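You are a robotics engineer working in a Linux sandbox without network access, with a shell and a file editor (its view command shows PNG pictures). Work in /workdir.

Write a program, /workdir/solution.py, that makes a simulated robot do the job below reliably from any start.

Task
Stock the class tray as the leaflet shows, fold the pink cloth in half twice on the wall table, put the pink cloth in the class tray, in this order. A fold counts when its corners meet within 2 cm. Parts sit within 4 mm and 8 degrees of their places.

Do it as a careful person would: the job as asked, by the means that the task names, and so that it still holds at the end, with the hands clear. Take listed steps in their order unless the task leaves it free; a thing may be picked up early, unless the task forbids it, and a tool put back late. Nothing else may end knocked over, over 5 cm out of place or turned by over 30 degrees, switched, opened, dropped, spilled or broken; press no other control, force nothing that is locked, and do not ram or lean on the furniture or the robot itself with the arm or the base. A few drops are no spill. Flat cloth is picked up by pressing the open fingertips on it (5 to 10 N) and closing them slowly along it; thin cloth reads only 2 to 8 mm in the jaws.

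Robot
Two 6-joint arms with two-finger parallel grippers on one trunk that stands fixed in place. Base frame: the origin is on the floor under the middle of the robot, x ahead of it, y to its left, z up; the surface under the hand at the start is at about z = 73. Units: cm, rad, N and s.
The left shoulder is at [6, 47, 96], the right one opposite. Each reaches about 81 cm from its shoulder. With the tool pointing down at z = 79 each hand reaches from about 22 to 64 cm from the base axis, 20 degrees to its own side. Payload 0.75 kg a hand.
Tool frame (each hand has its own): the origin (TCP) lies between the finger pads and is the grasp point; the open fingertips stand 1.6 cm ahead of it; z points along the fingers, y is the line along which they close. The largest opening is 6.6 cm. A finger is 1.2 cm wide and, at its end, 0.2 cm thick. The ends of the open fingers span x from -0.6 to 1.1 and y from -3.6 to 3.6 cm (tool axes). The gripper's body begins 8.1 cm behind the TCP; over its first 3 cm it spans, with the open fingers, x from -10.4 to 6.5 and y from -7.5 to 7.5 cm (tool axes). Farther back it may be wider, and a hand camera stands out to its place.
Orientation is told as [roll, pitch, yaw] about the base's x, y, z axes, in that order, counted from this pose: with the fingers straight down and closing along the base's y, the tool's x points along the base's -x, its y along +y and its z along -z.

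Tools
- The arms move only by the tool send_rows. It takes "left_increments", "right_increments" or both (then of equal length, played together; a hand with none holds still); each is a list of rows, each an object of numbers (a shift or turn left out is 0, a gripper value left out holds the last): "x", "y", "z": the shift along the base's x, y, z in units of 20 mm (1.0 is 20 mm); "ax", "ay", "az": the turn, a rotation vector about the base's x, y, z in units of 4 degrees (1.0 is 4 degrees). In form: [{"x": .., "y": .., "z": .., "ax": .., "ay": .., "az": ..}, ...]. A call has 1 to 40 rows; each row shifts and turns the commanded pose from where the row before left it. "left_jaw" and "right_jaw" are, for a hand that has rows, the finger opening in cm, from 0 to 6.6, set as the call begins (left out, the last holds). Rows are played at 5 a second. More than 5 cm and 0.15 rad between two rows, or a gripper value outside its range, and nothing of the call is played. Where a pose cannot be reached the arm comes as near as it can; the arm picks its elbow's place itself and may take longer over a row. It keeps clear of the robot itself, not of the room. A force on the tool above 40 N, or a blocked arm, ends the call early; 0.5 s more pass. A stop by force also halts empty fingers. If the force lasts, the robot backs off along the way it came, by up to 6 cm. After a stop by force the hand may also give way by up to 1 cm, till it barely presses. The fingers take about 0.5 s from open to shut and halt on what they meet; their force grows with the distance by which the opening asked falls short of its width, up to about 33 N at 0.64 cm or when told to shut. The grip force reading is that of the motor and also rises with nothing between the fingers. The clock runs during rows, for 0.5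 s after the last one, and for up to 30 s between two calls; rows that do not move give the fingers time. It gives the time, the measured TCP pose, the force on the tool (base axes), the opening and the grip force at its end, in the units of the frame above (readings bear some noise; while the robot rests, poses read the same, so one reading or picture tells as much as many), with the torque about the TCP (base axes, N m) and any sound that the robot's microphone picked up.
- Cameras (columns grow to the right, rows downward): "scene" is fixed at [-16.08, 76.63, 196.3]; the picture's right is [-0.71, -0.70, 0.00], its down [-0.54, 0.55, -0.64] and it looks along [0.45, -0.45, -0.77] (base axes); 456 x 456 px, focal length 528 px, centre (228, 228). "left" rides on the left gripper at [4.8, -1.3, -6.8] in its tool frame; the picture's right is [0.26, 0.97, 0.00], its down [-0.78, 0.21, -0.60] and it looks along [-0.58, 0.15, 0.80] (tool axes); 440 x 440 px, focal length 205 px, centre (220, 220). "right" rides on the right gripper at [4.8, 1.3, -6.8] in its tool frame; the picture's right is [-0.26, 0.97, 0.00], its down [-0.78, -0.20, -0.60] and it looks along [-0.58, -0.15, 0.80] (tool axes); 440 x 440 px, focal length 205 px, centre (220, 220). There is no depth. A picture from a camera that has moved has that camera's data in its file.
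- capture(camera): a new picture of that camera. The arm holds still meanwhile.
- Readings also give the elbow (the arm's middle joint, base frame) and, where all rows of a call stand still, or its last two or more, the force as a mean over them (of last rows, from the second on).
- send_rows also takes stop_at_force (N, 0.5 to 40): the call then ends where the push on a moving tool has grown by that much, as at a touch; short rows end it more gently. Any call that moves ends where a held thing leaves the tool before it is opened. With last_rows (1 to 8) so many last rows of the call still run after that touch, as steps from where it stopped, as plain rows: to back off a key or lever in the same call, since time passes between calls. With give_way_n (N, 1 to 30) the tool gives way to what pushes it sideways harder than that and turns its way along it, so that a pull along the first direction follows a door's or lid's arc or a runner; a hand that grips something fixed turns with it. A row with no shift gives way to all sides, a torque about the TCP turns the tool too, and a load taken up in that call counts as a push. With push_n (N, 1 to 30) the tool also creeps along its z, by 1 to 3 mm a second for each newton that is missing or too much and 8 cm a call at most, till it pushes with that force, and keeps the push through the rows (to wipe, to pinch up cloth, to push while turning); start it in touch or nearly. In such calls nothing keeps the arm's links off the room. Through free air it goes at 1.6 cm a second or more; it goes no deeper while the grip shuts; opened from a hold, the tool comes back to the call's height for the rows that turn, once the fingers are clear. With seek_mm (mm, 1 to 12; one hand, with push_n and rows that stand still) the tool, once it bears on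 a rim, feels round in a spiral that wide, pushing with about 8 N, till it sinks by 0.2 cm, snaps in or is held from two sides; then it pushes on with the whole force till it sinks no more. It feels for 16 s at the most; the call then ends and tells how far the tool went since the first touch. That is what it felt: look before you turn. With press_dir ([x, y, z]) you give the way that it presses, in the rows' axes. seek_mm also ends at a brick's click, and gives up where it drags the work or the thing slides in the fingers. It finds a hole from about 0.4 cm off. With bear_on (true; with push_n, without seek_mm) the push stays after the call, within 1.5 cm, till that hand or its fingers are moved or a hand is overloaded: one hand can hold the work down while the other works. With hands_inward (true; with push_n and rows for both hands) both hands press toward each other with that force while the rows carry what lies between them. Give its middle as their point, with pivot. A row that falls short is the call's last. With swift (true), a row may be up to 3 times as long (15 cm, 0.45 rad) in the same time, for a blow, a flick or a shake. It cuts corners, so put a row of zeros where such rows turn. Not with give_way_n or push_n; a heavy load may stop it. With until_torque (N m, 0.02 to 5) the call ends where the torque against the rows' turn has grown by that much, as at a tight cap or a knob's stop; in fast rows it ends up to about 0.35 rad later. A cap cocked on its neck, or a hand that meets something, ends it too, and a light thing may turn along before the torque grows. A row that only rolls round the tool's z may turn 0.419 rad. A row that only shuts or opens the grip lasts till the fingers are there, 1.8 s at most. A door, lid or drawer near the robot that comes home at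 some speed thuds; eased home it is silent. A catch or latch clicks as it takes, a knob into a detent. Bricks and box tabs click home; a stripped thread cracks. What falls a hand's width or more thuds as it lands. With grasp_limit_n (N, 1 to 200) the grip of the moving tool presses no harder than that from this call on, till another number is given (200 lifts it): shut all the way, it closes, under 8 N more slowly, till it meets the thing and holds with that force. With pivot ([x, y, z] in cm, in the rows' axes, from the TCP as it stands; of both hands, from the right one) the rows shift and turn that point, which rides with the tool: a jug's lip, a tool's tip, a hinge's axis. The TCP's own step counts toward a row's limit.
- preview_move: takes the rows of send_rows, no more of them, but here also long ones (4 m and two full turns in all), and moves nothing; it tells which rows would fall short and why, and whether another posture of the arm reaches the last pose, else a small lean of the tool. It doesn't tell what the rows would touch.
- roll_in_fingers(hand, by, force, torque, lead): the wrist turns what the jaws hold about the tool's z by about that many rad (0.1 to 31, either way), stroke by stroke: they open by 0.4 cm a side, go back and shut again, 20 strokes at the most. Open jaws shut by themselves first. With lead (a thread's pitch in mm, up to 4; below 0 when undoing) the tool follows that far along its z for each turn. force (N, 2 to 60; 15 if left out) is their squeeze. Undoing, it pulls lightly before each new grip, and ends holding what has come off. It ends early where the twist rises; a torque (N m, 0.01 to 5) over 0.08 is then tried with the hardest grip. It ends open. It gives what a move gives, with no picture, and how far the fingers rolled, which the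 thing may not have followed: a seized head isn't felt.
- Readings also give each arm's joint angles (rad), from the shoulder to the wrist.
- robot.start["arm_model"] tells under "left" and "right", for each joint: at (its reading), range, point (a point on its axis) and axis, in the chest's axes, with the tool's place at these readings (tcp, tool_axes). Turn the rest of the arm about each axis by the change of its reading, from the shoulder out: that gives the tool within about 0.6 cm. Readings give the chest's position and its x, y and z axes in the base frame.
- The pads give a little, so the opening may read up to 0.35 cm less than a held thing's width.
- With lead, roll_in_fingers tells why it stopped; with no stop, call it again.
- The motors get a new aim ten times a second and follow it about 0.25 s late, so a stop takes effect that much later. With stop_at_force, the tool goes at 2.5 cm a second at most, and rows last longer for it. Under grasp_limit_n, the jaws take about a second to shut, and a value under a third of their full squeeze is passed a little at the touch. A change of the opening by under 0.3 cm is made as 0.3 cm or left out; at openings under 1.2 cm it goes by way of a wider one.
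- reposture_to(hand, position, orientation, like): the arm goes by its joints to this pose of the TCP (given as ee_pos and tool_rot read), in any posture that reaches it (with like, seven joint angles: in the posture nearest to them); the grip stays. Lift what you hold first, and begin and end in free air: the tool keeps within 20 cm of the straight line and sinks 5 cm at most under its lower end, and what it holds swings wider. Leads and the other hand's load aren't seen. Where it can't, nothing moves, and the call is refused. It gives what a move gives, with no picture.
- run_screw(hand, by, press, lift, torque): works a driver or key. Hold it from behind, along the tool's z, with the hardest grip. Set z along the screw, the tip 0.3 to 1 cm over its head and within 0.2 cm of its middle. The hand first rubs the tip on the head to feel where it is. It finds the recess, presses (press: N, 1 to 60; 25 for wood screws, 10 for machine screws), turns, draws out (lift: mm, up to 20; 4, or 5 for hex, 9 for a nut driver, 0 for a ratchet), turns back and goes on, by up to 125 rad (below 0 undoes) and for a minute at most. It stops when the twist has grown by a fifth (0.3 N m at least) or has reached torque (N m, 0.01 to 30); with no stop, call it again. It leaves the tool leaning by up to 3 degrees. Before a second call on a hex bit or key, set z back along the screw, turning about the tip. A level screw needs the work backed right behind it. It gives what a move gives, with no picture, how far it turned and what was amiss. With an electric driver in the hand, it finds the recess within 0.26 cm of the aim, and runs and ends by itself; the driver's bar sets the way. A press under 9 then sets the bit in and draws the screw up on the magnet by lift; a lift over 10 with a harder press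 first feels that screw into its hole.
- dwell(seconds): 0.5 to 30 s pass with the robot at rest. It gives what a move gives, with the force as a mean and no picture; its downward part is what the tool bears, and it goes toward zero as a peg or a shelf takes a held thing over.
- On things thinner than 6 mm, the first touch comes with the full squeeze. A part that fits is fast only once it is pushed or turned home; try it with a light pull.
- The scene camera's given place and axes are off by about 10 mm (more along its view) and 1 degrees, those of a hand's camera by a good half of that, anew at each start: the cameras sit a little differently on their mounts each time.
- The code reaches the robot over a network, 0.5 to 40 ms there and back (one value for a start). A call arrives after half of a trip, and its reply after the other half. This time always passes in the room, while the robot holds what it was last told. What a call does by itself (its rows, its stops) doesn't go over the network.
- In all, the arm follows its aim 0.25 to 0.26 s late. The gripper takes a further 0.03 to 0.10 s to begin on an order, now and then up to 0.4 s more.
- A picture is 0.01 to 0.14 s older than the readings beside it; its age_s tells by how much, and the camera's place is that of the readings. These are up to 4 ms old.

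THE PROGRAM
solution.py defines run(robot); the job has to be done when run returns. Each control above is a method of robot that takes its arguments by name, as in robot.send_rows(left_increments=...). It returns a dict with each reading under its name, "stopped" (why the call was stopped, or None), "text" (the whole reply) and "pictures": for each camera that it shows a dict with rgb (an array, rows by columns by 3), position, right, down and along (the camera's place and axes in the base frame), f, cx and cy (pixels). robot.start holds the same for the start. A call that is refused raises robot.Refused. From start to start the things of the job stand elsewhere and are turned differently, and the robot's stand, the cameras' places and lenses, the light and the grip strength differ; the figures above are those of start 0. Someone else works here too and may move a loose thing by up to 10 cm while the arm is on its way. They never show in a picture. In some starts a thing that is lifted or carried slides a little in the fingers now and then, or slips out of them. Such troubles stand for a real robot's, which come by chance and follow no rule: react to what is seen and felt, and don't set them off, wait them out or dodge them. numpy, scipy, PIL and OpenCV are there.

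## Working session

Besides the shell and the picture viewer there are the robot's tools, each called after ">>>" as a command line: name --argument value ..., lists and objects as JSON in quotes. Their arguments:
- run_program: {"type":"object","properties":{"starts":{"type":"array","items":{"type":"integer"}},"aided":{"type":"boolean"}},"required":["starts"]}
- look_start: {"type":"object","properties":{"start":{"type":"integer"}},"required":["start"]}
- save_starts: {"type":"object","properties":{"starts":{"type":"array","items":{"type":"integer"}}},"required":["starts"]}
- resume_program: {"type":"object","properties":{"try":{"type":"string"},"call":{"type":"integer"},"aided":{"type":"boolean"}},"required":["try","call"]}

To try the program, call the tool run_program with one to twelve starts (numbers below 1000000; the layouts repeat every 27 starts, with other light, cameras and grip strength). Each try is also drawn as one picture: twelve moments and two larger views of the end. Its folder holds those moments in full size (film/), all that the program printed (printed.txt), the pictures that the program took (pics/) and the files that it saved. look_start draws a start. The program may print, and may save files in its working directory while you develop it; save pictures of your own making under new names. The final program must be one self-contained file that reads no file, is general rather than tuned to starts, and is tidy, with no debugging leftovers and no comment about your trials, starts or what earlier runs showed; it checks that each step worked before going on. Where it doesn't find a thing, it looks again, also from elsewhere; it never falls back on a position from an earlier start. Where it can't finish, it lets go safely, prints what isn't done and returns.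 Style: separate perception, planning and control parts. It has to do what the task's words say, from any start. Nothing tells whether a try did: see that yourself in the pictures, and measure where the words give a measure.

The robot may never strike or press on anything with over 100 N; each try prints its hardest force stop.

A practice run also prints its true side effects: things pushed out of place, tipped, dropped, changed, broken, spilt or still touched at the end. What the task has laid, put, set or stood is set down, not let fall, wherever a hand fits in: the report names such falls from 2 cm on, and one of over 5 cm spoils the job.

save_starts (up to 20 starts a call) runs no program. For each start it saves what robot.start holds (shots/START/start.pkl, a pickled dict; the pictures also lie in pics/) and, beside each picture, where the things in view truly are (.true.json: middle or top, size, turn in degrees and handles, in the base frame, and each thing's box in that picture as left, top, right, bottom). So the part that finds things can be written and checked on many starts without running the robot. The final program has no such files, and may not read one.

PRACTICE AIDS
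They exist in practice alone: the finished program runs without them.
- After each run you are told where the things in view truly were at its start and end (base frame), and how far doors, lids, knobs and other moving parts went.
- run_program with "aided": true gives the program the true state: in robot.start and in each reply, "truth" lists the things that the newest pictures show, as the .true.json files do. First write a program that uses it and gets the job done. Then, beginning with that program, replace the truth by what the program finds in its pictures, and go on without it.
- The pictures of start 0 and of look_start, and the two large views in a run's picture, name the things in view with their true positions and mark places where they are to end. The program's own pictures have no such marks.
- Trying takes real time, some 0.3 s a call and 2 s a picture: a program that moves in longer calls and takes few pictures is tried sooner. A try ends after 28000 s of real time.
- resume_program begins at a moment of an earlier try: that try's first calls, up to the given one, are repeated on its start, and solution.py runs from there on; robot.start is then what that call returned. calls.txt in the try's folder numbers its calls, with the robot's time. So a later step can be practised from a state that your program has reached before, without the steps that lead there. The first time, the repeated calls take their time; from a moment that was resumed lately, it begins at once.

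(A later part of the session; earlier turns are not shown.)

>>> run_program --starts '[378,379,381,383,384,386,388,391,396,399,401,403]' --aided true

```text
start 378: the program ran to its end; ended at 315 s after 212 calls; force stops 0; side effects: none; picture: runs/085_start378/film.png
truly, at the start (base frame, cm): class tray middle [53.4, -29.7, 76.4], turned -93.0 degrees; ribbon spool middle [43.7, 37.9, 74.5], turned 152.0 degrees; ribbon spool middle [48.1, 51.0, 74.2], turned -62.0 degrees; ribbon spool middle [45.3, 25.8, 73.9], turned 90.0 degrees; ribbon spool middle [36.4, 48.5, 74.4], turned -161.0 degrees; ribbon spool middle [73.2, 49.2, 73.9], turned -35.0 degrees; stamen tube middle [35.3, 34.2, 76.4], turned -33.0 degrees; stamen tube middle [38.0, 26.5, 73.9], turned 175.0 degrees; stamen tube middle [51.9, 33.8, 77.0], turned -110.0 degrees; stamen tube middle [72.5, 34.0, 76.4], turned -66.0 degrees; tint pot middle [57.7, 36.3, 75.7], turned -70.0 degrees; tint pot middle [59.5, 43.9, 75.7], turned 123.0 degrees; pink cloth middle [49.1, 2.8, 73.1], its own corners [[35.4, 19.5, 73.1], [34.9, -13.7, 73.1], [62.6, -13.5, 73.1], [63.2, 18.6, 73.1]], 98% lying open; wall table top [56.1, 5.0, 73.0], turned -90.0 degrees; class tray top [47.6, -29.5, 73.5], turned -93.0 degrees; leaflet middle [72.6, 7.3, 87.7], turned -88.0 degrees
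truly, at the end (base frame, cm): class tray middle [53.4, -29.7, 76.4], turned -93.0 degrees; ribbon spool middle [43.7, 37.9, 74.5], turned 152.0 degrees; ribbon spool middle [48.1, 51.0, 74.2], turned -62.0 degrees; ribbon spool middle [36.4, 48.5, 74.4], turned -161.0 degrees; ribbon spool middle [73.2, 49.2, 73.9], turned -35.0 degrees; stamen tube middle [35.3, 34.2, 76.4], turned -33.0 degrees; stamen tube middle [38.0, 26.5, 73.9], turned 175.0 degrees; stamen tube middle [72.5, 34.0, 76.4], turned -66.0 degrees; tint pot middle [57.7, 36.3, 75.7], turned -70.0 degrees; tint pot middle [59.5, 43.9, 75.7], turned 123.0 degrees; pink cloth middle [47.2, -29.2, 73.7], its own corners [[53.7, -21.3, 73.7], [53.9, -21.3, 73.6], [54.0, -22.0, 73.6], [54.0, -21.8, 73.8]], 26% lying open; wall table top [56.1, 5.0, 73.0], turned -90.0 degrees; class tray top [47.6, -29.5, 73.5], turned -93.0 degrees; parts board middle [52.2, 39.5, 74.1], turned -90.0 degrees

start 379: the program ran to its end; ended at 276 s after 185 calls; force stops 0; side effects: none; picture: runs/085_start379/film.png
truly, at the start (base frame, cm): class tray middle [58.3, -30.9, 76.4], turned -88.0 degrees; ribbon spool middle [35.8, 43.5, 74.3], turned 88.0 degrees; ribbon spool middle [53.8, 51.9, 73.9], turned 106.0 degrees; ribbon spool middle [40.4, 51.0, 74.2], turned -170.0 degrees; ribbon spool middle [48.6, 32.9, 74.5], turned -166.0 degrees; ribbon spool middle [40.9, 26.0, 73.9], turned -171.0 degrees; stamen tube middle [75.9, 39.3, 76.4], turned 57.0 degrees; stamen tube middle [56.9, 26.4, 73.9], turned 169.0 degrees; stamen tube middle [60.5, 52.0, 76.4], turned 2.0 degrees; stamen tube middle [47.2, 26.2, 76.4], turned -57.0 degrees; tint pot middle [74.5, 48.4, 75.1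], turned 117.0 degrees; tint pot middle [53.3, 39.5, 75.7], turned 138.0 degrees; pink cloth middle [51.6, 3.6, 73.1], its own corners [[36.9, 19.6, 73.1], [38.5, -13.7, 73.1], [66.3, -11.8, 73.4], [64.8, 20.3, 73.1]], 100% lying open; wall table top [56.1, 5.0, 73.0], turned -90.0 degrees; class tray top [52.5, -31.0, 73.5], turned -88.0 degrees; parts board middle [52.2, 39.5, 74.1], turned -90.0 degrees
truly, at the end (base frame, cm): class tray middle [58.3, -30.9, 76.4], turned -88.0 degrees; ribbon spool middle [35.8, 43.5, 74.3], turned 88.0 degrees; ribbon spool middle [53.8, 51.9, 73.9], turned 106.0 degrees; ribbon spool middle [40.4, 51.0, 74.2], turned -170.0 degrees; stamen tube middle [75.9, 39.3, 76.4], turned 57.0 degrees; stamen tube middle [60.5, 52.0, 76.4], turned 2.0 degrees; tint pot middle [74.5, 48.4, 75.1], turned 117.0 degrees; tint pot middle [53.3, 39.5, 75.7], turned 138.0 degrees; pink cloth middle [51.5, -31.7, 73.7], its own corners [[56.9, -22.9, 73.7], [57.2, -23.1, 73.7], [57.7, -23.6, 73.6], [57.2, -23.3, 73.8]], 26% lying open; wall table top [56.1, 5.0, 73.0], turned -90.0 degrees; class tray top [52.5, -31.0, 73.5], turned -88.0 degrees; parts board middle [52.2, 39.5, 74.1], turned -90.0 degrees; leaflet middle [72.0, 7.2, 87.7], turned -90.0 degrees

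start 381: the program ran to its end; ended at 309 s after 213 calls; force stops 0; side effects: none; picture: runs/085_start381/film.png
truly, at the start (base frame, cm): class tray middle [51.9, -31.5, 76.4], turned -90.0 degrees; ribbon spool middle [51.1, 30.3, 74.5], turned -39.0 degrees; ribbon spool middle [44.3, 42.1, 74.5], turned 59.0 degrees; ribbon spool middle [42.8, 28.4, 74.3], turned -56.0 degrees; ribbon spool middle [66.1, 29.9, 73.9], turned 19.0 degrees; ribbon spool middle [69.2, 39.4, 73.9], turned 43.0 degrees; stamen tube middle [31.8, 31.0, 77.0], turned -46.0 degrees; stamen tube middle [36.4, 29.8, 77.0], turned 139.0 degrees; stamen tube middle [48.9, 51.8, 76.4], turned -14.0 degrees; stamen tube middle [69.7, 50.4, 76.4], turned -81.0 degrees; tint pot middle [33.9, 52.8, 75.1], turned 10.0 degrees; tint pot middle [42.3, 52.1, 75.1], turned -87.0 degrees; pink cloth middle [45.5, 3.9, 73.1], its own corners [[30.0, 19.0, 73.1], [33.2, -14.1, 73.1], [60.7, -10.8, 73.1], [57.8, 21.2, 73.1]], 99% lying open; wall table top [51.1, 5.0, 73.0], turned -90.0 degrees; class tray top [46.1, -31.5, 73.5], turned -90.0 degrees; leaflet middle [67.1, 4.0, 87.7], turned -91.0 degrees
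truly, at the end (base frame, cm): class tray middle [51.9, -31.5, 76.4], turned -90.0 degrees; ribbon spool middle [51.1, 30.3, 74.5], turned -39.0 degrees; ribbon spool middle [44.3, 42.1, 74.5], turned 59.0 degrees; ribbon spool middle [42.8, 28.4, 74.3], turned -56.0 degrees; ribbon spool middle [66.1, 29.9, 73.9], turned 19.0 degrees; ribbon spool middle [69.2, 39.4, 73.9], turned 43.0 degrees; stamen tube middle [31.8, 31.0, 77.0], turned -46.0 degrees; stamen tube middle [36.4, 29.8, 77.0], turned 139.0 degrees; stamen tube middle [48.9, 51.8, 76.4], turned -14.0 degrees; stamen tube middle [69.7, 50.4, 76.4], turned -81.0 degrees; tint pot middle [33.9, 52.8, 75.1], turned 10.0 degrees; tint pot middle [42.3, 52.1, 75.1], turned -87.0 degrees; pink cloth middle [45.1, -29.6, 73.7], its own corners [[50.7, -20.9, 73.7], [51.0, -20.9, 73.6], [51.0, -21.3, 73.6], [50.9, -21.4, 73.8]], 26% lying open; wall table top [51.1, 5.0, 73.0], turned -90.0 degrees; class tray top [46.1, -31.5, 73.5], turned -90.0 degrees; parts board middle [46.7, 38.9, 74.1], turned -90.0 degrees

start 383: the program ran to its end; ended at 334 s after 233 calls; force stops 0; side effects: none; picture: runs/085_start383/film.png
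truly, at the start (base frame, cm): class tray middle [58.0, -25.3, 76.4], turned -87.0 degrees; ribbon spool middle [48.1, 50.5, 74.5], turned 157.0 degrees; ribbon spool middle [74.6, 40.5, 73.9], turned -40.0 degrees; ribbon spool middle [45.7, 31.8, 73.9], turned 47.0 degrees; ribbon spool middle [59.6, 52.3, 74.5], turned -175.0 degrees; ribbon spool middle [69.0, 53.4, 74.3], turned 155.0 degrees; stamen tube middle [54.5, 30.7, 76.4], turned 79.0 degrees; stamen tube middle [53.0, 41.4, 77.0], turned -12.0 degrees; stamen tube middle [42.0, 58.5, 73.8], turned 0.0 degrees; stamen tube middle [54.5, 48.4, 77.0], turned 117.0 degrees; tint pot middle [57.1, 42.2, 75.7], turned -116.0 degrees; tint pot middle [47.6, 57.7, 75.1], turned 47.0 degrees; pink cloth middle [46.7, 11.4, 73.1], its own corners [[32.8, 27.9, 73.1], [32.8, -5.3, 73.1], [60.4, -4.7, 73.1], [60.6, 27.4, 73.1]], 98% lying open; wall table top [56.0, 10.0, 73.0], turned -90.0 degrees; class tray top [52.3, -25.5, 73.5], turned -87.0 degrees; parts board middle [52.2, 44.5, 74.1], turned -90.0 degrees
truly, at the end (base frame, cm): class tray middle [58.0, -25.3, 76.4], turned -87.0 degrees; ribbon spool middle [74.6, 40.5, 73.9], turned -40.0 degrees; ribbon spool middle [45.7, 31.8, 73.9], turned 47.0 degrees; ribbon spool middle [59.6, 52.3, 74.5], turned -175.0 degrees; ribbon spool middle [69.0, 53.4, 74.3], turned 155.0 degrees; stamen tube middle [54.5, 30.7, 76.4], turned 79.0 degrees; stamen tube middle [53.0, 41.4, 77.0], turned -12.0 degrees; stamen tube middle [42.0, 58.5, 73.8], turned 0.0 degrees; tint pot middle [57.1, 42.2, 75.7], turned -116.0 degrees; tint pot middle [47.6, 57.7, 75.1], turned 47.0 degrees; pink cloth middle [51.4, -25.8, 73.7], its own corners [[55.7, -16.6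, 73.8], [56.3, -16.5, 73.7], [56.3, -16.9, 73.6], [56.1, -16.9, 73.8]], 26% lying open; wall table top [56.0, 10.0, 73.0], turned -90.0 degrees; class tray top [52.3, -25.5, 73.5], turned -87.0 degrees; parts board middle [52.2, 44.5, 74.1], turned -90.0 degrees; leaflet middle [73.5, 11.5, 87.7], turned -90.0 degrees

start 384: the program ran to its end; ended at 309 s after 205 calls; force stops 0; side effects: none; picture: runs/085_start384/film.png
truly, at the start (base frame, cm): class tray middle [54.1, -35.1, 76.4], turned 96.0 degrees; ribbon spool middle [31.1, 22.8, 74.2], turned 25.0 degrees; ribbon spool middle [40.9, 46.0, 74.2], turned -35.0 degrees; ribbon spool middle [30.4, 37.5, 74.3], turned -5.0 degrees; ribbon spool middle [69.5, 35.1, 73.9], turned -56.0 degrees; ribbon spool middle [54.4, 47.5, 73.9], turned -151.0 degrees; stamen tube middle [44.8, 29.5, 77.0], turned 24.0 degrees; stamen tube middle [66.1, 31.8, 73.8], turned 87.0 degrees; stamen tube middle [53.5, 26.3, 77.0], turned -6.0 degrees; stamen tube middle [44.4, 35.8, 77.0], turned -97.0 degrees; tint pot middle [32.3, 30.1, 75.7], turned -103.0 degrees; tint pot middle [68.1, 42.4, 75.1], turned -100.0 degrees; pink cloth middle [45.7, 1.5, 73.1], its own corners [[31.8, 18.0, 73.1], [31.7, -15.2, 73.1], [59.4, -14.6, 73.1], [59.6, 17.5, 73.1]], 98% lying open; wall table top [51.0, 0.0, 73.0], turned -90.0 degrees; class tray top [59.8, -34.5, 73.5], turned 96.0 degrees; parts board middle [47.2, 34.5, 74.1], turned -90.0 degrees
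truly, at the end (base frame, cm): class tray middle [54.1, -35.1, 76.4], turned 96.0 degrees; ribbon spool middle [31.1, 22.8, 74.2], turned 25.0 degrees; ribbon spool middle [40.9, 46.0, 74.2], turned -35.0 degrees; ribbon spool middle [30.4, 37.5, 74.3], turned -5.0 degrees; ribbon spool middle [69.5, 35.1, 73.9], turned -56.0 degrees; ribbon spool middle [54.4, 47.5, 73.9], turned -151.0 degrees; stamen tube middle [44.8, 29.5, 77.0], turned 24.0 degrees; stamen tube middle [66.1, 31.8, 73.8], turned 87.0 degrees; stamen tube middle [53.5, 26.3, 77.0], turned -10.0 degrees; stamen tube middle [44.4, 35.8, 77.0], turned -97.0 degrees; tint pot middle [32.3, 30.1, 75.7], turned -103.0 degrees; tint pot middle [68.1, 42.4, 75.1], turned -100.0 degrees; pink cloth middle [58.5, -35.2, 73.7], its own corners [[62.4, -25.7, 73.8], [63.3, -26.0, 73.6], [63.4, -26.5, 73.6], [62.6, -26.1, 73.8]], 26% lying open; wall table top [51.0, 0.0, 73.0], turned -90.0 degrees; class tray top [59.8, -34.5, 73.5], turned 96.0 degrees; parts board middle [47.2, 34.5, 74.1], turned -90.0 degrees

start 386: the program ran to its end; ended at 319 s after 211 calls; force stops 0; side effects: none; picture: runs/085_start386/film.png
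truly, at the start (base frame, cm): class tray middle [51.4, -34.0, 76.4], turned -88.0 degrees; ribbon spool middle [33.2, 46.8, 73.9], turned -4.0 degrees; ribbon spool middle [39.4, 37.7, 74.5], turned -78.0 degrees; ribbon spool middle [50.1, 23.2, 74.2], turned 14.0 degrees; ribbon spool middle [44.4, 49.2, 73.9], turned 100.0 degrees; ribbon spool middle [51.2, 31.5, 74.5], turned 122.0 degrees; stamen tube middle [28.8, 40.1, 76.4], turned 18.0 degrees; stamen tube middle [34.4, 28.7, 77.0], turned -81.0 degrees; stamen tube middle [68.0, 40.3, 76.4], turned -100.0 degrees; stamen tube middle [33.6, 38.5, 77.0], turned 139.0 degrees; tint pot middle [44.3, 30.5, 75.7], turned 82.0 degrees; tint pot middle [38.6, 27.1, 75.7], turned -45.0 degrees; pink cloth middle [44.7, -2.9, 73.1], its own corners [[29.9, 12.8, 73.1], [31.7, -20.3, 73.1], [59.3, -18.2, 73.1], [57.7, 13.8, 73.1]], 99% lying open; wall table top [51.0, 0.0, 73.0], turned -90.0 degrees; parts board middle [47.2, 34.5, 74.1], turned -90.0 degrees; leaflet middle [67.0, 1.2, 87.7], turned -91.0 degrees
truly, at the end (base frame, cm): class tray middle [51.4, -34.0, 76.4], turned -88.0 degrees; ribbon spool middle [33.2, 46.8, 73.9], turned -4.0 degrees; ribbon spool middle [39.4, 37.7, 74.5], turned -78.0 degrees; ribbon spool middle [50.1, 22.6, 73.9], turned 14.0 degrees; ribbon spool middle [44.4, 49.2, 73.9], turned 100.0 degrees; ribbon spool middle [51.2, 31.5, 74.5], turned 122.0 degrees; stamen tube middle [28.8, 40.1, 76.4], turned 18.0 degrees; stamen tube middle [34.4, 28.7, 77.0], turned -81.0 degrees; stamen tube middle [68.0, 40.3, 76.4], turned -100.0 degrees; stamen tube middle [33.6, 38.5, 77.0], turned 139.0 degrees; tint pot middle [44.3, 30.5, 75.7], turned 82.0 degrees; tint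 pot middle [38.6, 27.1, 75.7], turned -45.0 degrees; pink cloth middle [44.4, -30.7, 74.5], its own corners [[47.2, -18.8, 73.6], [37.7, -18.6, 73.1], [49.4, -27.2, 73.6], [50.1, -27.5, 73.9]], 32% lying open; wall table top [51.0, 0.0, 73.0], turned -90.0 degrees; class tray top [45.6, -34.2, 73.5], turned -88.0 degrees; parts board middle [47.2, 34.5, 74.1], turned -90.0 degrees

start 388: the program ran to its end; ended at 383 s after 251 calls; force stops 0; side effects: none; picture: runs/085_start388/film.png
truly, at the start (base frame, cm): class tray middle [57.0, -39.4, 76.4], turned -90.0 degrees; ribbon spool middle [35.7, 25.1, 74.3], turned 1.0 degrees; ribbon spool middle [47.2, 17.1, 73.9], turned -57.0 degrees; ribbon spool middle [34.9, 35.7, 74.2], turned -27.0 degrees; ribbon spool middle [56.9, 21.9, 74.5], turned 44.0 degrees; ribbon spool middle [59.4, 30.6, 74.5], turned 50.0 degrees; stamen tube middle [71.1, 26.8, 73.8], turned 89.0 degrees; stamen tube middle [64.2, 14.1, 76.4], turned -87.0 degrees; stamen tube middle [37.3, 41.8, 76.4], turned 129.0 degrees; stamen tube middle [75.1, 33.4, 76.4], turned -65.0 degrees; tint pot middle [41.9, 33.0, 75.7], turned -7.0 degrees; tint pot middle [50.6, 31.7, 75.7], turned -15.0 degrees; pink cloth middle [50.6, -5.6, 73.1], its own corners [[38.4, 12.2, 73.1], [35.0, -20.8, 73.1], [62.6, -23.0, 73.1], [66.1, 8.9, 73.1]], 99% lying open; wall table top [56.0, -5.0, 73.0], turned -90.0 degrees; class tray top [51.3, -39.4, 73.5], turned -90.0 degrees
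truly, at the end (base frame, cm): class tray middle [57.0, -39.4, 76.4], turned -90.0 degrees; ribbon spool middle [35.7, 25.1, 74.3], turned 1.0 degrees; ribbon spool middle [47.2, 17.1, 73.9], turned -57.0 degrees; ribbon spool middle [34.9, 35.7, 74.2], turned -27.0 degrees; ribbon spool middle [56.9, 21.9, 74.5], turned 44.0 degrees; ribbon spool middle [59.4, 30.6, 74.5], turned 50.0 degrees; stamen tube middle [71.1, 26.8, 73.8], turned 89.0 degrees; stamen tube middle [64.2, 14.1, 76.4], turned -87.0 degrees; stamen tube middle [37.3, 41.8, 76.4], turned 129.0 degrees; stamen tube middle [75.1, 33.4, 76.4], turned -65.0 degrees; tint pot middle [41.9, 33.0, 75.7], turned -7.0 degrees; pink cloth middle [50.7, -38.0, 74.1], its own corners [[54.3, -29.0, 73.8], [54.0, -29.2, 73.7], [53.7, -29.8, 73.6], [55.4, -29.9, 73.7]], 24% lying open; wall table top [56.0, -5.0, 73.0], turned -90.0 degrees; class tray top [51.3, -39.4, 73.5], turned -90.0 degrees; parts board middle [52.2, 29.5, 74.1], turned -90.0 degrees; leaflet middle [73.7, -4.9, 87.7], turned -90.0 degrees

start 391: the program ran to its end; ended at 371 s after 256 calls; force stops 0; side effects: none; picture: runs/085_start391/film.png
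truly, at the start (base frame, cm): class tray middle [49.8, -35.0, 76.4], turned -93.0 degrees; ribbon spool middle [53.2, 26.9, 74.5], turned -4.0 degrees; ribbon spool middle [38.9, 22.3, 73.9], turned 3.0 degrees; ribbon spool middle [31.1, 46.6, 73.9], turned 155.0 degrees; ribbon spool middle [31.3, 27.0, 74.4], turned 111.0 degrees; ribbon spool middle [33.9, 35.4, 74.5], turned -179.0 degrees; stamen tube middle [39.1, 35.0, 77.0], turned 158.0 degrees; stamen tube middle [41.8, 42.7, 77.0], turned -175.0 degrees; stamen tube middle [48.2, 41.3, 77.0], turned -66.0 degrees; stamen tube middle [67.5, 32.1, 76.4], turned -87.0 degrees; tint pot middle [69.3, 43.5, 75.1], turned -131.0 degrees; tint pot middle [65.2, 28.9, 74.3], turned 94.0 degrees; pink cloth middle [42.9, -2.8, 73.1], its own corners [[29.1, 13.8, 73.1], [28.8, -19.4, 73.1], [56.5, -19.0, 73.1], [56.9, 13.1, 73.1]], 100% lying open; wall table top [51.0, 0.0, 73.0], turned -90.0 degrees; class tray top [44.1, -34.7, 73.5], turned -93.0 degrees; leaflet middle [68.0, 2.1, 87.7], turned -91.0 degrees
truly, at the end (base frame, cm): class tray middle [49.8, -35.0, 76.4], turned -93.0 degrees; ribbon spool middle [53.2, 26.9, 74.5], turned -4.0 degrees; ribbon spool middle [38.9, 22.3, 73.9], turned 3.0 degrees; ribbon spool middle [31.1, 46.6, 73.9], turned 155.0 degrees; ribbon spool middle [31.3, 27.0, 74.4], turned 111.0 degrees; ribbon spool middle [33.9, 35.4, 74.5], turned -179.0 degrees; stamen tube middle [39.1, 35.0, 77.0], turned 158.0 degrees; stamen tube middle [41.8, 42.7, 77.0], turned -175.0 degrees; stamen tube middle [48.2, 41.3, 77.0], turned -66.0 degrees; stamen tube middle [67.5, 32.1, 76.4], turned -87.0 degrees; tint pot middle [69.3, 43.5, 75.1], turned -131.0 degrees;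 tint pot middle [65.2, 28.9, 74.3], turned 94.0 degrees; pink cloth middle [43.0, -31.7, 74.6], its own corners [[45.6, -19.7, 74.0], [38.9, -20.3, 73.7], [47.9, -26.0, 73.8], [47.0, -27.2, 74.5]], 28% lying open; wall table top [51.0, 0.0, 73.0], turned -90.0 degrees; class tray top [44.1, -34.7, 73.5], turned -93.0 degrees; parts board middle [47.2, 34.5, 74.1], turned -90.0 degrees

start 396: the program ran to its end; ended at 460 s after 308 calls; force stops 0; side effects: none; picture: runs/085_start396/film.png
truly, at the start (base frame, cm): class tray middle [52.3, -29.8, 76.4], turned -91.0 degrees; ribbon spool middle [38.0, 36.5, 74.5], turned 149.0 degrees; ribbon spool middle [74.6, 44.7, 73.9], turned -104.0 degrees; ribbon spool middle [49.1, 38.6, 74.5], turned 146.0 degrees; ribbon spool middle [59.4, 51.8, 73.9], turned 61.0 degrees; ribbon spool middle [51.6, 50.2, 74.3], turned 81.0 degrees; stamen tube middle [43.4, 47.1, 77.0], turned -29.0 degrees; stamen tube middle [39.9, 48.8, 77.0], turned -74.0 degrees; stamen tube middle [62.0, 25.5, 76.4], turned -161.0 degrees; stamen tube middle [58.9, 45.7, 77.0], turned -159.0 degrees; tint pot middle [54.3, 26.8, 75.1], turned 7.0 degrees; tint pot middle [45.7, 31.2, 75.7], turned 82.0 degrees; pink cloth middle [48.2, 2.9, 73.1], its own corners [[35.2, 20.2, 73.1], [33.4, -13.0, 73.1], [61.0, -13.9, 73.1], [63.0, 18.1, 73.1]], 99% lying open; wall table top [56.1, 5.0, 73.0], turned -90.0 degrees; class tray top [46.6, -29.8, 73.5], turned -91.0 degrees; parts board middle [52.2, 39.5, 74.1], turned -90.0 degrees
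truly, at the end (base frame, cm): class tray middle [52.3, -29.8, 76.4], turned -91.0 degrees; ribbon spool middle [38.0, 36.5, 74.5], turned 149.0 degrees; ribbon spool middle [74.6, 44.7, 73.9], turned -104.0 degrees; ribbon spool middle [49.1, 38.6, 74.5], turned 146.0 degrees; ribbon spool middle [59.4, 51.8, 73.9], turned 61.0 degrees; ribbon spool middle [51.6, 50.2, 74.3], turned 81.0 degrees; stamen tube middle [43.4, 47.1, 77.0], turned -29.0 degrees; stamen tube middle [39.9, 48.8, 77.0], turned -74.0 degrees; stamen tube middle [62.0, 25.5, 76.4], turned -161.0 degrees; stamen tube middle [58.9, 45.7, 77.0], turned -159.0 degrees; tint pot middle [54.3, 26.8, 75.1], turned 7.0 degrees; tint pot middle [45.7, 31.2, 75.7], turned 82.0 degrees; pink cloth middle [46.5, -29.6, 73.8], its own corners [[51.0, -21.8, 73.8], [52.6, -19.9, 73.9], [52.2, -20.3, 73.6], [52.0, -22.5, 73.8]], 27% lying open; wall table top [56.1, 5.0, 73.0], turned -90.0 degrees; class tray top [46.6, -29.8, 73.5], turned -91.0 degrees; parts board middle [52.2, 39.5, 74.1], turned -90.0 degrees

start 399: the program ran to its end; ended at 315 s after 214 calls; force stops 0; side effects: none; picture: runs/085_start399/film.png
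truly, at the start (base frame, cm): class tray middle [46.9, -35.1, 76.4], turned -93.0 degrees; ribbon spool middle [43.5, 44.2, 74.5], turned -116.0 degrees; ribbon spool middle [33.1, 39.2, 74.5], turned -145.0 degrees; ribbon spool middle [42.4, 27.8, 74.5], turned 129.0 degrees; ribbon spool middle [30.4, 47.1, 73.9], turned 1.0 degrees; ribbon spool middle [52.9, 35.0, 74.5], turned 77.0 degrees; stamen tube middle [32.2, 28.6, 77.0], turned 81.0 degrees; stamen tube middle [70.7, 38.6, 76.4], turned -105.0 degrees; stamen tube middle [67.0, 29.3, 76.4], turned 47.0 degrees; stamen tube middle [53.0, 40.2, 77.0], turned 66.0 degrees; tint pot middle [68.0, 34.2, 75.1], turned 178.0 degrees; tint pot middle [53.1, 46.5, 75.1], turned 90.0 degrees; pink cloth middle [44.2, 4.1, 73.1], its own corners [[28.7, 19.2, 73.1], [32.0, -13.9, 73.1], [59.5, -10.6, 73.1], [56.4, 21.4, 73.1]], 99% lying open; wall table top [51.0, 0.0, 73.0], turned -90.0 degrees; class tray top [41.1, -34.8, 73.5], turned -93.0 degrees; parts board middle [47.2, 34.5, 74.1], turned -90.0 degrees
truly, at the end (base frame, cm): class tray middle [46.9, -35.1, 76.4], turned -93.0 degrees; ribbon spool middle [43.5, 44.2, 74.5], turned -116.0 degrees; ribbon spool middle [33.1, 39.2, 74.5], turned -145.0 degrees; ribbon spool middle [42.4, 27.8, 74.5], turned 129.0 degrees; ribbon spool middle [30.4, 47.1, 73.9], turned 1.0 degrees; ribbon spool middle [52.9, 35.0, 74.5], turned 77.0 degrees; stamen tube middle [32.2, 28.6, 77.0], turned 81.0 degrees; stamen tube middle [70.7, 38.6, 76.4], turned -105.0 degrees; stamen tube middle [67.0, 29.3, 76.4], turned 47.0 degrees; stamen tube middle [53.0, 40.2, 77.0], turned 66.0 degrees; tint pot middle [68.0, 34.2, 75.1], turned 178.0 degrees; tint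 pot middle [53.1, 46.5, 75.1], turned 90.0 degrees; pink cloth middle [40.2, -33.3, 73.8], its own corners [[46.5, -25.0, 73.7], [46.2, -25.0, 73.7], [46.2, -25.3, 73.6], [46.9, -25.7, 73.8]], 26% lying open; wall table top [51.0, 0.0, 73.0], turned -90.0 degrees; class tray top [41.1, -34.8, 73.5], turned -93.0 degrees; parts board middle [47.2, 34.5, 74.1], turned -90.0 degrees

start 401: the program ran to its end; ended at 306 s after 211 calls; force stops 0; side effects: none; picture: runs/085_start401/film.png
truly, at the start (base frame, cm): class tray middle [55.7, -20.7, 76.4], turned -91.0 degrees; ribbon spool middle [69.5, 57.5, 74.3], turned 158.0 degrees; ribbon spool middle [49.0, 54.2, 74.5], turned 179.0 degrees; ribbon spool middle [42.8, 47.9, 74.5], turned 98.0 degrees; ribbon spool middle [74.3, 46.3, 73.9], turned -63.0 degrees; ribbon spool middle [35.3, 39.9, 74.2], turned -149.0 degrees; stamen tube middle [62.2, 34.5, 76.4], turned 38.0 degrees; stamen tube middle [55.9, 35.6, 76.4], turned -157.0 degrees; stamen tube middle [50.5, 36.3, 76.4], turned -178.0 degrees; stamen tube middle [57.7, 48.9, 77.0], turned 56.0 degrees; tint pot middle [38.9, 63.0, 75.1], turned -73.0 degrees; tint pot middle [43.8, 35.3, 75.1], turned -28.0 degrees; pink cloth middle [51.1, 11.5, 73.1], its own corners [[37.4, 28.2, 73.1], [36.9, -5.0, 73.1], [64.6, -4.8, 73.1], [65.2, 27.3, 73.1]], 100% lying open; class tray top [49.9, -20.6, 73.5], turned -91.0 degrees; parts board middle [52.9, 49.6, 74.1], turned -91.0 degrees; leaflet middle [72.6, 17.0, 87.7], turned -92.0 degrees
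truly, at the end (base frame, cm): class tray middle [55.7, -20.7, 76.4], turned -91.0 degrees; ribbon spool middle [69.5, 57.5, 74.3], turned 158.0 degrees; ribbon spool middle [49.0, 54.2, 74.5], turned 179.0 degrees; ribbon spool middle [42.8, 47.9, 74.5], turned 98.0 degrees; ribbon spool middle [74.3, 46.3, 73.9], turned -63.0 degrees; ribbon spool middle [35.3, 39.9, 74.2], turned -149.0 degrees; stamen tube middle [62.2, 34.5, 76.4], turned 38.0 degrees; stamen tube middle [57.7, 48.9, 77.0], turned 56.0 degrees; tint pot middle [38.9, 63.0, 75.1], turned -73.0 degrees; tint pot middle [43.8, 35.3, 75.1], turned -28.0 degrees; pink cloth middle [49.6, -18.5, 73.8], its own corners [[55.8, -10.5, 73.7], [56.7, -10.7, 73.7], [56.0, -10.9, 73.6], [55.9, -10.7, 73.8]], 26% lying open; wall table top [56.1, 15.0, 73.0], turned -90.0 degrees; class tray top [49.9, -20.6, 73.5], turned -91.0 degrees; parts board middle [52.9, 49.6, 74.1], turned -91.0 degrees

start 403: the program ran to its end; ended at 321 s after 215 calls; force stops 0; side effects: none; picture: runs/085_start403/film.png
truly, at the start (base frame, cm): class tray middle [55.2, -39.7, 76.4], turned 82.0 degrees; ribbon spool middle [52.3, 19.5, 74.4], turned 72.0 degrees; ribbon spool middle [34.2, 30.0, 74.5], turned -138.0 degrees; ribbon spool middle [69.3, 24.6, 73.9], turned -137.0 degrees; ribbon spool middle [54.1, 29.6, 74.5], turned -49.0 degrees; ribbon spool middle [36.1, 37.9, 74.5], turned 73.0 degrees; stamen tube middle [43.1, 31.1, 77.0], turned 43.0 degrees; stamen tube middle [64.7, 42.3, 76.4], turned 96.0 degrees; stamen tube middle [71.6, 30.6, 76.4], turned -115.0 degrees; stamen tube middle [52.7, 38.8, 77.0], turned 120.0 degrees; tint pot middle [69.7, 37.6, 75.1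], turned 103.0 degrees; tint pot middle [46.1, 36.6, 75.7], turned -96.0 degrees; pink cloth middle [45.7, -3.5, 73.1], its own corners [[31.8, 13.0, 73.1], [31.7, -20.2, 73.1], [59.4, -19.6, 73.1], [59.6, 12.5, 73.1]], 98% lying open; wall table top [51.0, -5.0, 73.0], turned -90.0 degrees; class tray top [60.9, -40.5, 73.5], turned 82.0 degrees; leaflet middle [67.0, -2.7, 87.7], turned -92.0 degrees
truly, at the end (base frame, cm): class tray middle [55.2, -39.7, 76.4], turned 82.0 degrees; ribbon spool middle [52.3, 19.5, 74.4], turned 72.0 degrees; ribbon spool middle [34.2, 30.0, 74.5], turned -138.0 degrees; ribbon spool middle [69.3, 24.6, 73.9], turned -137.0 degrees; ribbon spool middle [54.1, 29.6, 74.5], turned -49.0 degrees; ribbon spool middle [36.1, 37.9, 74.5], turned 73.0 degrees; stamen tube middle [43.1, 31.1, 77.0], turned 43.0 degrees; stamen tube middle [64.7, 42.3, 76.4], turned 96.0 degrees; stamen tube middle [71.6, 30.6, 76.4], turned -115.0 degrees; stamen tube middle [52.7, 38.8, 77.0], turned 120.0 degrees; tint pot middle [69.7, 37.6, 75.1], turned 103.0 degrees; tint pot middle [46.1, 36.6, 75.7], turned -96.0 degrees; pink cloth middle [59.6, -38.6, 73.8], its own corners [[65.6, -30.3, 73.8], [66.2, -30.6, 73.8], [66.7, -31.1, 73.6], [66.8, -31.6, 73.7]], 26% lying open; wall table top [51.0, -5.0, 73.0], turned -90.0 degrees; class tray top [60.9, -40.5, 73.5], turned 82.0 degrees; parts board middle [47.2, 29.5, 74.1], turned -90.0 degrees
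```

```bash
cd /workdir && python t47.py 085; python t51.py 085 | cut -c1-200; python t53.py 085; grep -c -E "TROUBLE|JAM" runs/085_*/out.txt | grep -v ":0"; for k in 386 391 396; do echo == $k; grep -E "TROUBLE|JAM|spine|under|stow|clear" runs/085_start$k/out.txt | cut -c1-190|tail -n 14; done
```

```text
085_378  1 hang [ 12.5  12.6  12.6  12.6] strip [-0.2  0.1] x [ 0.6  1.3  1.5] y [-0.2 -0.1 -0.6] 1.6 tray [ 0.5  0.5 -0.2] [-0.3 -0.1  0.0] 0.8 0.28
085_379  1 hang [ 12.4  12.5  12.5  11.8] strip [-0.6 -0.2] x [ 0.6  0.1  0.4] y [-0.4  1.0  0.3] 1.5 tray [ 0.4  0.2 -0.3] [-0.3  0.0  0.5] 1.1 0.25
085_381  1 hang [ 12.4  12.5  12.6  12.5] strip [-0.3  0.1] x [ 0.7  1.0  1.4] y [-0.3  0.4 -0.1] 1.4 tray [ 0.5  0.5  0.1] [-0.2  0.1  0.1] 0.5 0.20
085_383  1 hang [ 12.6  12.7  12.5  12.1] strip [-0.4 -0.1] x [ 0.3  0.9  0.6] y [-0.3  0.8  0.0] 1.3 tray [ 0.3  0.4  0.0] [-0.4  0.2  0.2] 0.7 0.24
085_384  1 hang [ 11.8  12.5  12.8  12.0] strip [-0.2  0.4] x [ 0.5  0.5  0.5] y [-0.3  0.4 -0.1] 0.7 tray [ 0.4  0.1 -0.4] [-0.2  0.7  0.8] 1.3 0.24
085_386  1 hang [ 11.1  12.8  12.6  12.4] strip [ 0.1  0.2] x [ 0.4  0.9  0.9] y [ 0.0  2.2  1.5] 2.4 tray [ 8.7  8.9  0.3] [ -2.9 -12.4  -0.7] 15.3 0.72 lie wholly in the tray's big compartment
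085_388  2 hang [ 11.2  11.5  12.7  10.4] strip [ 0.3  1.1] x [ 0.9  0.3  1.2] y [ 0.3  0.8 -1.1] 2.1 tray [ 0.9  0.7  0.1] [-1.1 -1.4 -1.7] 1.7 0.38
085_391  1 hang [ 12.3  12.4  12.4  12.2] strip [-0.3  0.1] x [ 0.4  1.8  1.9] y [-0.2 -0.3 -1.0] 2.1 tray [ 7.5  6.9  1.2] [-1.4 -8.1  0.9] 10.7 0.86 lie wholly in the tray's big compartment
085_396  2 hang [ 12.3  12.5  12.3  12.3] strip [-0.5  0.2] x [ 0.6  0.9  1.8] y [-0.5  0.5 -0.1] 1.8 tray [ 0.7  2.6  2.2] [-1.0  0.6  0.2] 2.7 0.24
085_399  1 hang [ 12.4  12.5  12.7  12.5] strip [-0.5  0.1] x [ 0.8  1.6  1.9] y [-0.5 -0.4 -0.9] 2.1 tray [ 0.7  0.7  0.4] [-0.4 -0.7 -0.7] 1.0 0.22
085_401  1 hang [ 12.7  12.7  12.7  12.2] strip [-0.4  0.5] x [ 0.3  0.7  0.8] y [-0.4  0.7 -0.2] 1.2 tray [ 0.2  0.0 -0.2] [-0.1  0.8  0.1] 0.9 0.26
085_403  1 hang [ 12.4  12.5  12.7  12.4] strip [-0.3  0.2] x [ 0.4  0.8  0.9] y [-0.3  0.2 -0.2] 0.9 tray [ 1.3  1.0  0.5] [-1.2 -0.6 -0.1] 1.8 0.23
085 378 xf 32.25 fe-0.25 W 33.5/32.9 | yaw -3 over [ 1.4  1.4] mat [ 0.8  1.3] z-0.2 est 1.4 0.9 | yaw -3 over [ 2.2  2.2] mat [ 1.7  2.2] z-0.8 est 2.0 1.8 flap 1.7 H-A 1.1
085 379 xf 32.25 fe-0.25 W 33.6/33.2 | yaw -3 over [ 1.6  1.6] mat [ 1.4  1.9] z-0.3 est 1.8 1.8 | yaw -3 over [ 1.6  1.6] mat [ 1.4  1.9] z-0.3 est 1.8 1.8 flap 1.5 H-A -0.1
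085 381 xf 27.25 fe-0.25 W 33.5/32.8 | yaw -2 over [ 0.6  0.9] mat [-0.0  0.8] z0.1 est 1.1 0.5 | yaw -2 over [ 1.9  2.1] mat [ 1.4  2.1] z-0.7 est 1.9 1.9 flap 1.6 H-A 0.9
085 383 xf 32.25 fe-0.05 W 33.3/32.9 | yaw -3 over [ 1.6  1.2] mat [ 0.8  1.0] z-0.1 est 1.7 0.9 | yaw -4 over [ 2.1  1.8] mat [ 1.4  1.6] z-0.3 est 2.1 1.4 flap 1.5 H-A 0.6
085 384 xf 27.25 fe-0.65 W 33.6/32.9 | yaw 1 over [ 2.1  1.9] mat [ 1.7  2.2] z-0.5 est 2.1 2.2 | yaw 1 over [ 2.1  1.9] mat [ 1.7  2.2] z-0.5 est 2.1 2.2 flap 1.2 H-A 0.2
085 386 xf 27.25 fe-0.05 W 33.6/33.0 | yaw 3 over [ 2.2  2.1] mat [ 1.9  2.3] z-0.8 est 2.1 2.2 | yaw 3 over [ 2.2  2.1] mat [ 1.9  2.3] z-0.8 est 2.1 2.2 flap 2.0 H-A 0.7
085 388 xf 32.25 fe-0.25 W 33.6/33.2 | yaw -2 over [ 1.4  2.2] mat [ 1.0  1.9] z-0.4 est 2.4 1.1 | yaw -2 over [ 1.4  2.2] mat [ 1.0  1.9] z-0.4 est 2.4 1.1 flap 1.6 H-A 0.3
085 391 xf 27.25 fe+0.15 W 33.4/32.9 | yaw -2 over [ 1.4  1.2] mat [ 0.6  1.0] z-0.2 est 1.2 1.1 | yaw -2 over [ 2.1  1.9] mat [ 1.4  1.8] z-0.7 est 1.8 1.8 flap 1.9 H-A 1.7
085 396 xf 32.25 fe-0.45 W 33.4/33.0 | yaw -0 over [ 1.8  1.6] mat [ 1.6  2.1] z-0.3 est 1.7 1.5 | yaw -0 over [ 1.8  1.6] mat [ 1.6  2.1] z-0.3 est 1.7 1.5 flap 1.7 H-A 1.1
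085 399 xf 27.25 fe+0.55 W 33.5/32.9 | yaw -1 over [ 1.1  1.2] mat [ 0.4  1.2] z-0.1 est 1.4 0.8 | yaw -2 over [ 1.9  2.1] mat [ 1.4  2.1] z-0.5 est 2.1 1.7 flap 2.4 H-A 1.4
085 401 xf 32.25 fe-0.05 W 33.4/32.9 | yaw -2 over [ 1.6  1.2] mat [ 1.0  1.1] z-0.2 est 1.6 1.1 | yaw -2 over [ 2.2  1.9] mat [ 1.8  1.9] z-0.7 est 2.0 1.9 flap 1.8 H-A 0.6
085 403 xf 27.25 fe-0.45 W 33.4/32.9 | yaw -2 over [ 0.9  1.1] mat [ 0.6  1.1] z-0.1 est 1.2 0.8 | yaw -3 over [ 1.9  1.9] mat [ 1.6  2.1] z-0.8 est 1.9 1.8 flap 1.8 H-A 0.6
085 388 shut H1-tip [-1.2  2.2  2.1] closed H1-A0 [-2.4 -0.4  3.7] flop [ 1.8  1.0 -3.7] seen-A0 [-0.3  0.3] miss [ 0.0  0.1] yaw [-7.3] H1-A0 [-0.6  0.5]
085 379 shut H1-tip [-0.6  2.5  2.6] closed H1-A0 [-2.8 -0.1  4.4] flop [ 2.3  1.5 -4.4] seen-A0 [-0.4  0.3] miss [ 0.1  0.1] yaw [-2.5] H1-A0 [-0.5  1.4]
085 384 shut H1-tip [-1.0  2.5  1.9] closed H1-A0 [-1.9 -0.9  4.5] flop [ 1.9  1.6 -4.2] seen-A0 [-0.5 -0.1] miss [ 0.1  0.1] yaw [-0.1] H1-A0 [ 0.0  0.7]
085 381 shut H1-tip [-1.2  2.4  2.5] closed H1-A0 [-1.9 -0.6  4.4] flop [ 2.2  1.3 -4.4] seen-A0 [-0.4  0.1] miss [ 0.1  0.1] yaw [-1.5] H1-A0 [ 0.3  0.7]
085 396 shut H1-tip [-1.1  2.8  2.6] closed H1-A0 [-1.8 -0.6  4.3] flop [ 2.0  1.6 -3.4] seen-A0 [-0.2 -0.8] miss [ 0.0 -0.1] yaw [ nan] H1-A0 [ 0.3  1.0]
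085 401 shut H1-tip [-1.6  3.0  2.3] closed H1-A0 [-0.9 -0.1  4.1] flop [ 1.3  1.2 -4.1] seen-A0 [-0.2  0.1] miss [ 0.1 -0.0] yaw [ 5.6] H1-A0 [ 0.4  1.1]
085 403 shut H1-tip [-1.2  2.5  2.3] closed H1-A0 [-1.5 -0.4  4.0] flop [ 1.9  0.9 -4.0] seen-A0 [-0.5  0.2] miss [ 0.1 -0.0] yaw [-2.0] H1-A0 [ 0.4  0.5]
085 386 shut H1-tip [-1.7  2.4  2.1] closed H1-A0 [-1.6  1.0  3.7] flop [ 2.1  1.2 -3.8] seen-A0 [ 0.0 -0.5] miss [-0.1 -2.9] yaw [ nan] H1-A0 [ 0.5  2.2]
085 383 shut H1-tip [-1.3  2.6  2.3] closed H1-A0 [-1.7 -0.2  4.2] flop [ 2.4  1.3 -4.2] seen-A0 [-0.0  0.3] miss [ 1.4  0.5] yaw [ nan] H1-A0 [ 0.6  1.1]
085 378 shut H1-tip [-1.6  2.2  2.2] closed H1-A0 [-1.1 -0.8  3.9] flop [ 1.8  0.9 -3.8] seen-A0 [-0.0 -0.1] miss [ 0.1 -0.1] yaw [ 2.1] H1-A0 [ 0.7  0.1]
085 399 shut H1-tip [-2.1  2.9  2.1] closed H1-A0 [-1.4 -1.0  4.0] flop [ 2.2  1.1 -4.0] seen-A0 [ 0.6 -1.0] miss [ 0.1  0.1] yaw [-1.1] H1-A0 [ 0.8  0.1]
085 391 shut H1-tip [-1.9  2.5  2.4] closed H1-A0 [-1.6 -0.8  4.1] flop [ 3.0  0.7 -4.1] seen-A0 [ 0.1 -0.3] miss [ 0.1 -0.0] yaw [-0.3] H1-A0 [ 1.4 -0.1]
runs/085_start383/out.txt:1
runs/085_start386/out.txt:2
runs/085_start388/out.txt:1
runs/085_start391/out.txt:4
runs/085_start396/out.txt:4
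== 386
P 152 under 31.0 2.3 0.2 | -2.0 -0.2 2.6 | -1.7 -0.4 2.0 | 30.6 2.2 0.1 spread 33.2 5.97 tip [ 0.15 -4.47  2.74] miss [0.07 0.14 0.04]
  clear 12.00 1.89 [ 1.28  1.06  1.1  -1.16  0.86  0.25]
  under [-0.91  0.53  0.22] [ -8.5 -13.4   9.6]
P 187 under 15.3 6.0 -0.0 | 15.8 8.2 -0.0 | 15.7 7.5 0.1 | 14.8 6.0 -0.1 spread 2.4 6.60 tip [3.22 1.43 2.82]
  JAM 0.84
  JAM 0.72
P 198 spine 15.9 6.2 -0.0 | 16.4 8.4 -0.0 | 16.4 7.7 0.1 | 15.5 6.1 -0.1 spread 2.5 0.72 tip [3.15 0.8  1.81]
P 201 stow -3.9 24.1 -0.2 | -0.7 24.3 -0.2 | 4.0 16.5 3.0 | 1.8 21.7 3.8 spread 11.4 0.18 tip [-0.43 18.84 17.5 ]
P 203 stow 2.0 15.5 0.3 | -7.6 15.6 -0.2 | 4.1 7.0 0.3 | 4.8 6.7 0.6 spread 15.3 0.18 tip [ 0.24 -6.33  1.33]
stowed [ -9.15  -9.38  -0.    -8.72   1.19  15.65 -15.6   12.86] 47.2 -18.8 73.6 | 37.7 -18.6 73.1 | 49.4 -27.2 73.6 | 50.1 -27.5 73.9 spread 15.3
    F.stow(c);say('DONE stow',robot.n)
  File "solution.py", line 2415, in stow
== 391
P 211 under 17.0 6.9 -0.0 | 18.6 6.6 -0.0 | 18.5 6.0 0.1 | 16.6 7.2 -0.0 spread 2.2 6.59 tip [3.89 1.39 2.67]
P 218 spine 17.9 6.9 -0.0 | 19.5 6.6 -0.0 | 19.4 6.0 0.1 | 17.5 7.2 -0.0 spread 2.2 0.15 tip [2.87 1.08 1.7 ]
TROUBLE scoop
  clear 24.50 4.72 [ 1.17  1.04  1.13 -1.25  0.59  0.13]
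  under [-0.15  0.09  0.02] [ -8.9 -16.6   5.7]
P 232 under 15.6 6.4 -0.0 | 17.2 6.1 -0.0 | 17.1 5.5 0.1 | 15.2 6.7 -0.0 spread 2.2 6.55 tip [3.7  1.85 2.63]
  JAM 0.84
  JAM 0.84
P 243 spine 16.1 6.4 -0.0 | 17.7 6.0 -0.0 | 17.6 5.4 0.1 | 15.7 6.7 -0.0 spread 2.3 0.86 tip [2.86 1.23 1.86]
P 246 stow 1.8 28.8 -0.1 | -1.8 21.1 -0.1 | 2.8 19.3 2.4 | 1.2 19.8 4.1 spread 9.9 0.19 tip [ 1.25 18.74 18.31]
P 248 stow 1.6 15.1 0.8 | -5.1 14.5 0.3 | 4.0 8.8 0.7 | 3.0 7.6 1.3 spread 10.7 0.19 tip [-0.31 -6.36  1.55]
stowed [ -7.96  -8.95   0.98  -7.21  -2.84  15.37 -15.82  12.06] 45.6 -19.7 74.0 | 38.9 -20.3 73.7 | 47.9 -26.0 73.8 | 47.0 -27.2 74.5 spread 10.7
    F.stow(c);say('DONE stow',robot.n)
  File "solution.py", line 2415, in stow
== 396
  clear 17.00 3.50 [ 1.22  1.05  1.12 -1.2   0.74  0.2 ]
  under [-0.29  0.22 -0.02] [ -8.7 -16.3   9.2]
P 263 under 16.3 8.3 -0.0 | 16.7 9.2 0.9 | 17.6 8.6 0.2 | 15.8 8.8 -0.0 spread 1.8 6.60 tip [3.75 1.46 2.57]
P 270 spine 17.2 8.7 -0.0 | 17.5 9.6 0.8 | 18.5 9.0 0.2 | 16.6 9.2 -0.0 spread 1.9 0.12 tip [2.98 0.86 1.75]
TROUBLE scoop
  clear 22.00 4.79 [ 1.16  1.03  1.15 -1.25  0.62  0.16]
  under [-0.01  0.18  0.  ] [ -7.7 -16.5   6.9]
P 284 under 15.3 8.9 -0.0 | 15.7 9.8 0.9 | 16.6 9.2 0.2 | 14.7 9.4 -0.0 spread 1.9 6.60 tip [3.92 1.77 2.61]
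  JAM 0.74
P 293 spine 15.6 9.0 -0.0 | 16.1 10.0 0.8 | 17.0 9.3 0.2 | 15.0 9.6 -0.0 spread 2.0 0.24 tip [2.73 0.76 1.19]
P 296 stow 3.6 20.1 2.4 | 3.3 19.5 -0.0 | 3.3 19.1 0.6 | 4.8 20.9 3.1 spread 3.7 0.24 tip [ 0.59 18.92 17.59]
P 298 stow 5.3 8.6 0.4 | 6.9 10.4 0.5 | 6.5 10.0 0.2 | 6.3 8.0 0.4 spread 2.5 0.24 tip [ 0.08 -6.12  1.38]
stowed [-11.63  -9.3    2.48  -7.56   0.84  10.17 -13.9    8.74] 51.0 -21.8 73.8 | 52.6 -19.9 73.9 | 52.2 -20.3 73.6 | 52.0 -22.5 73.8 spread 2.7
DONE stow 306
```

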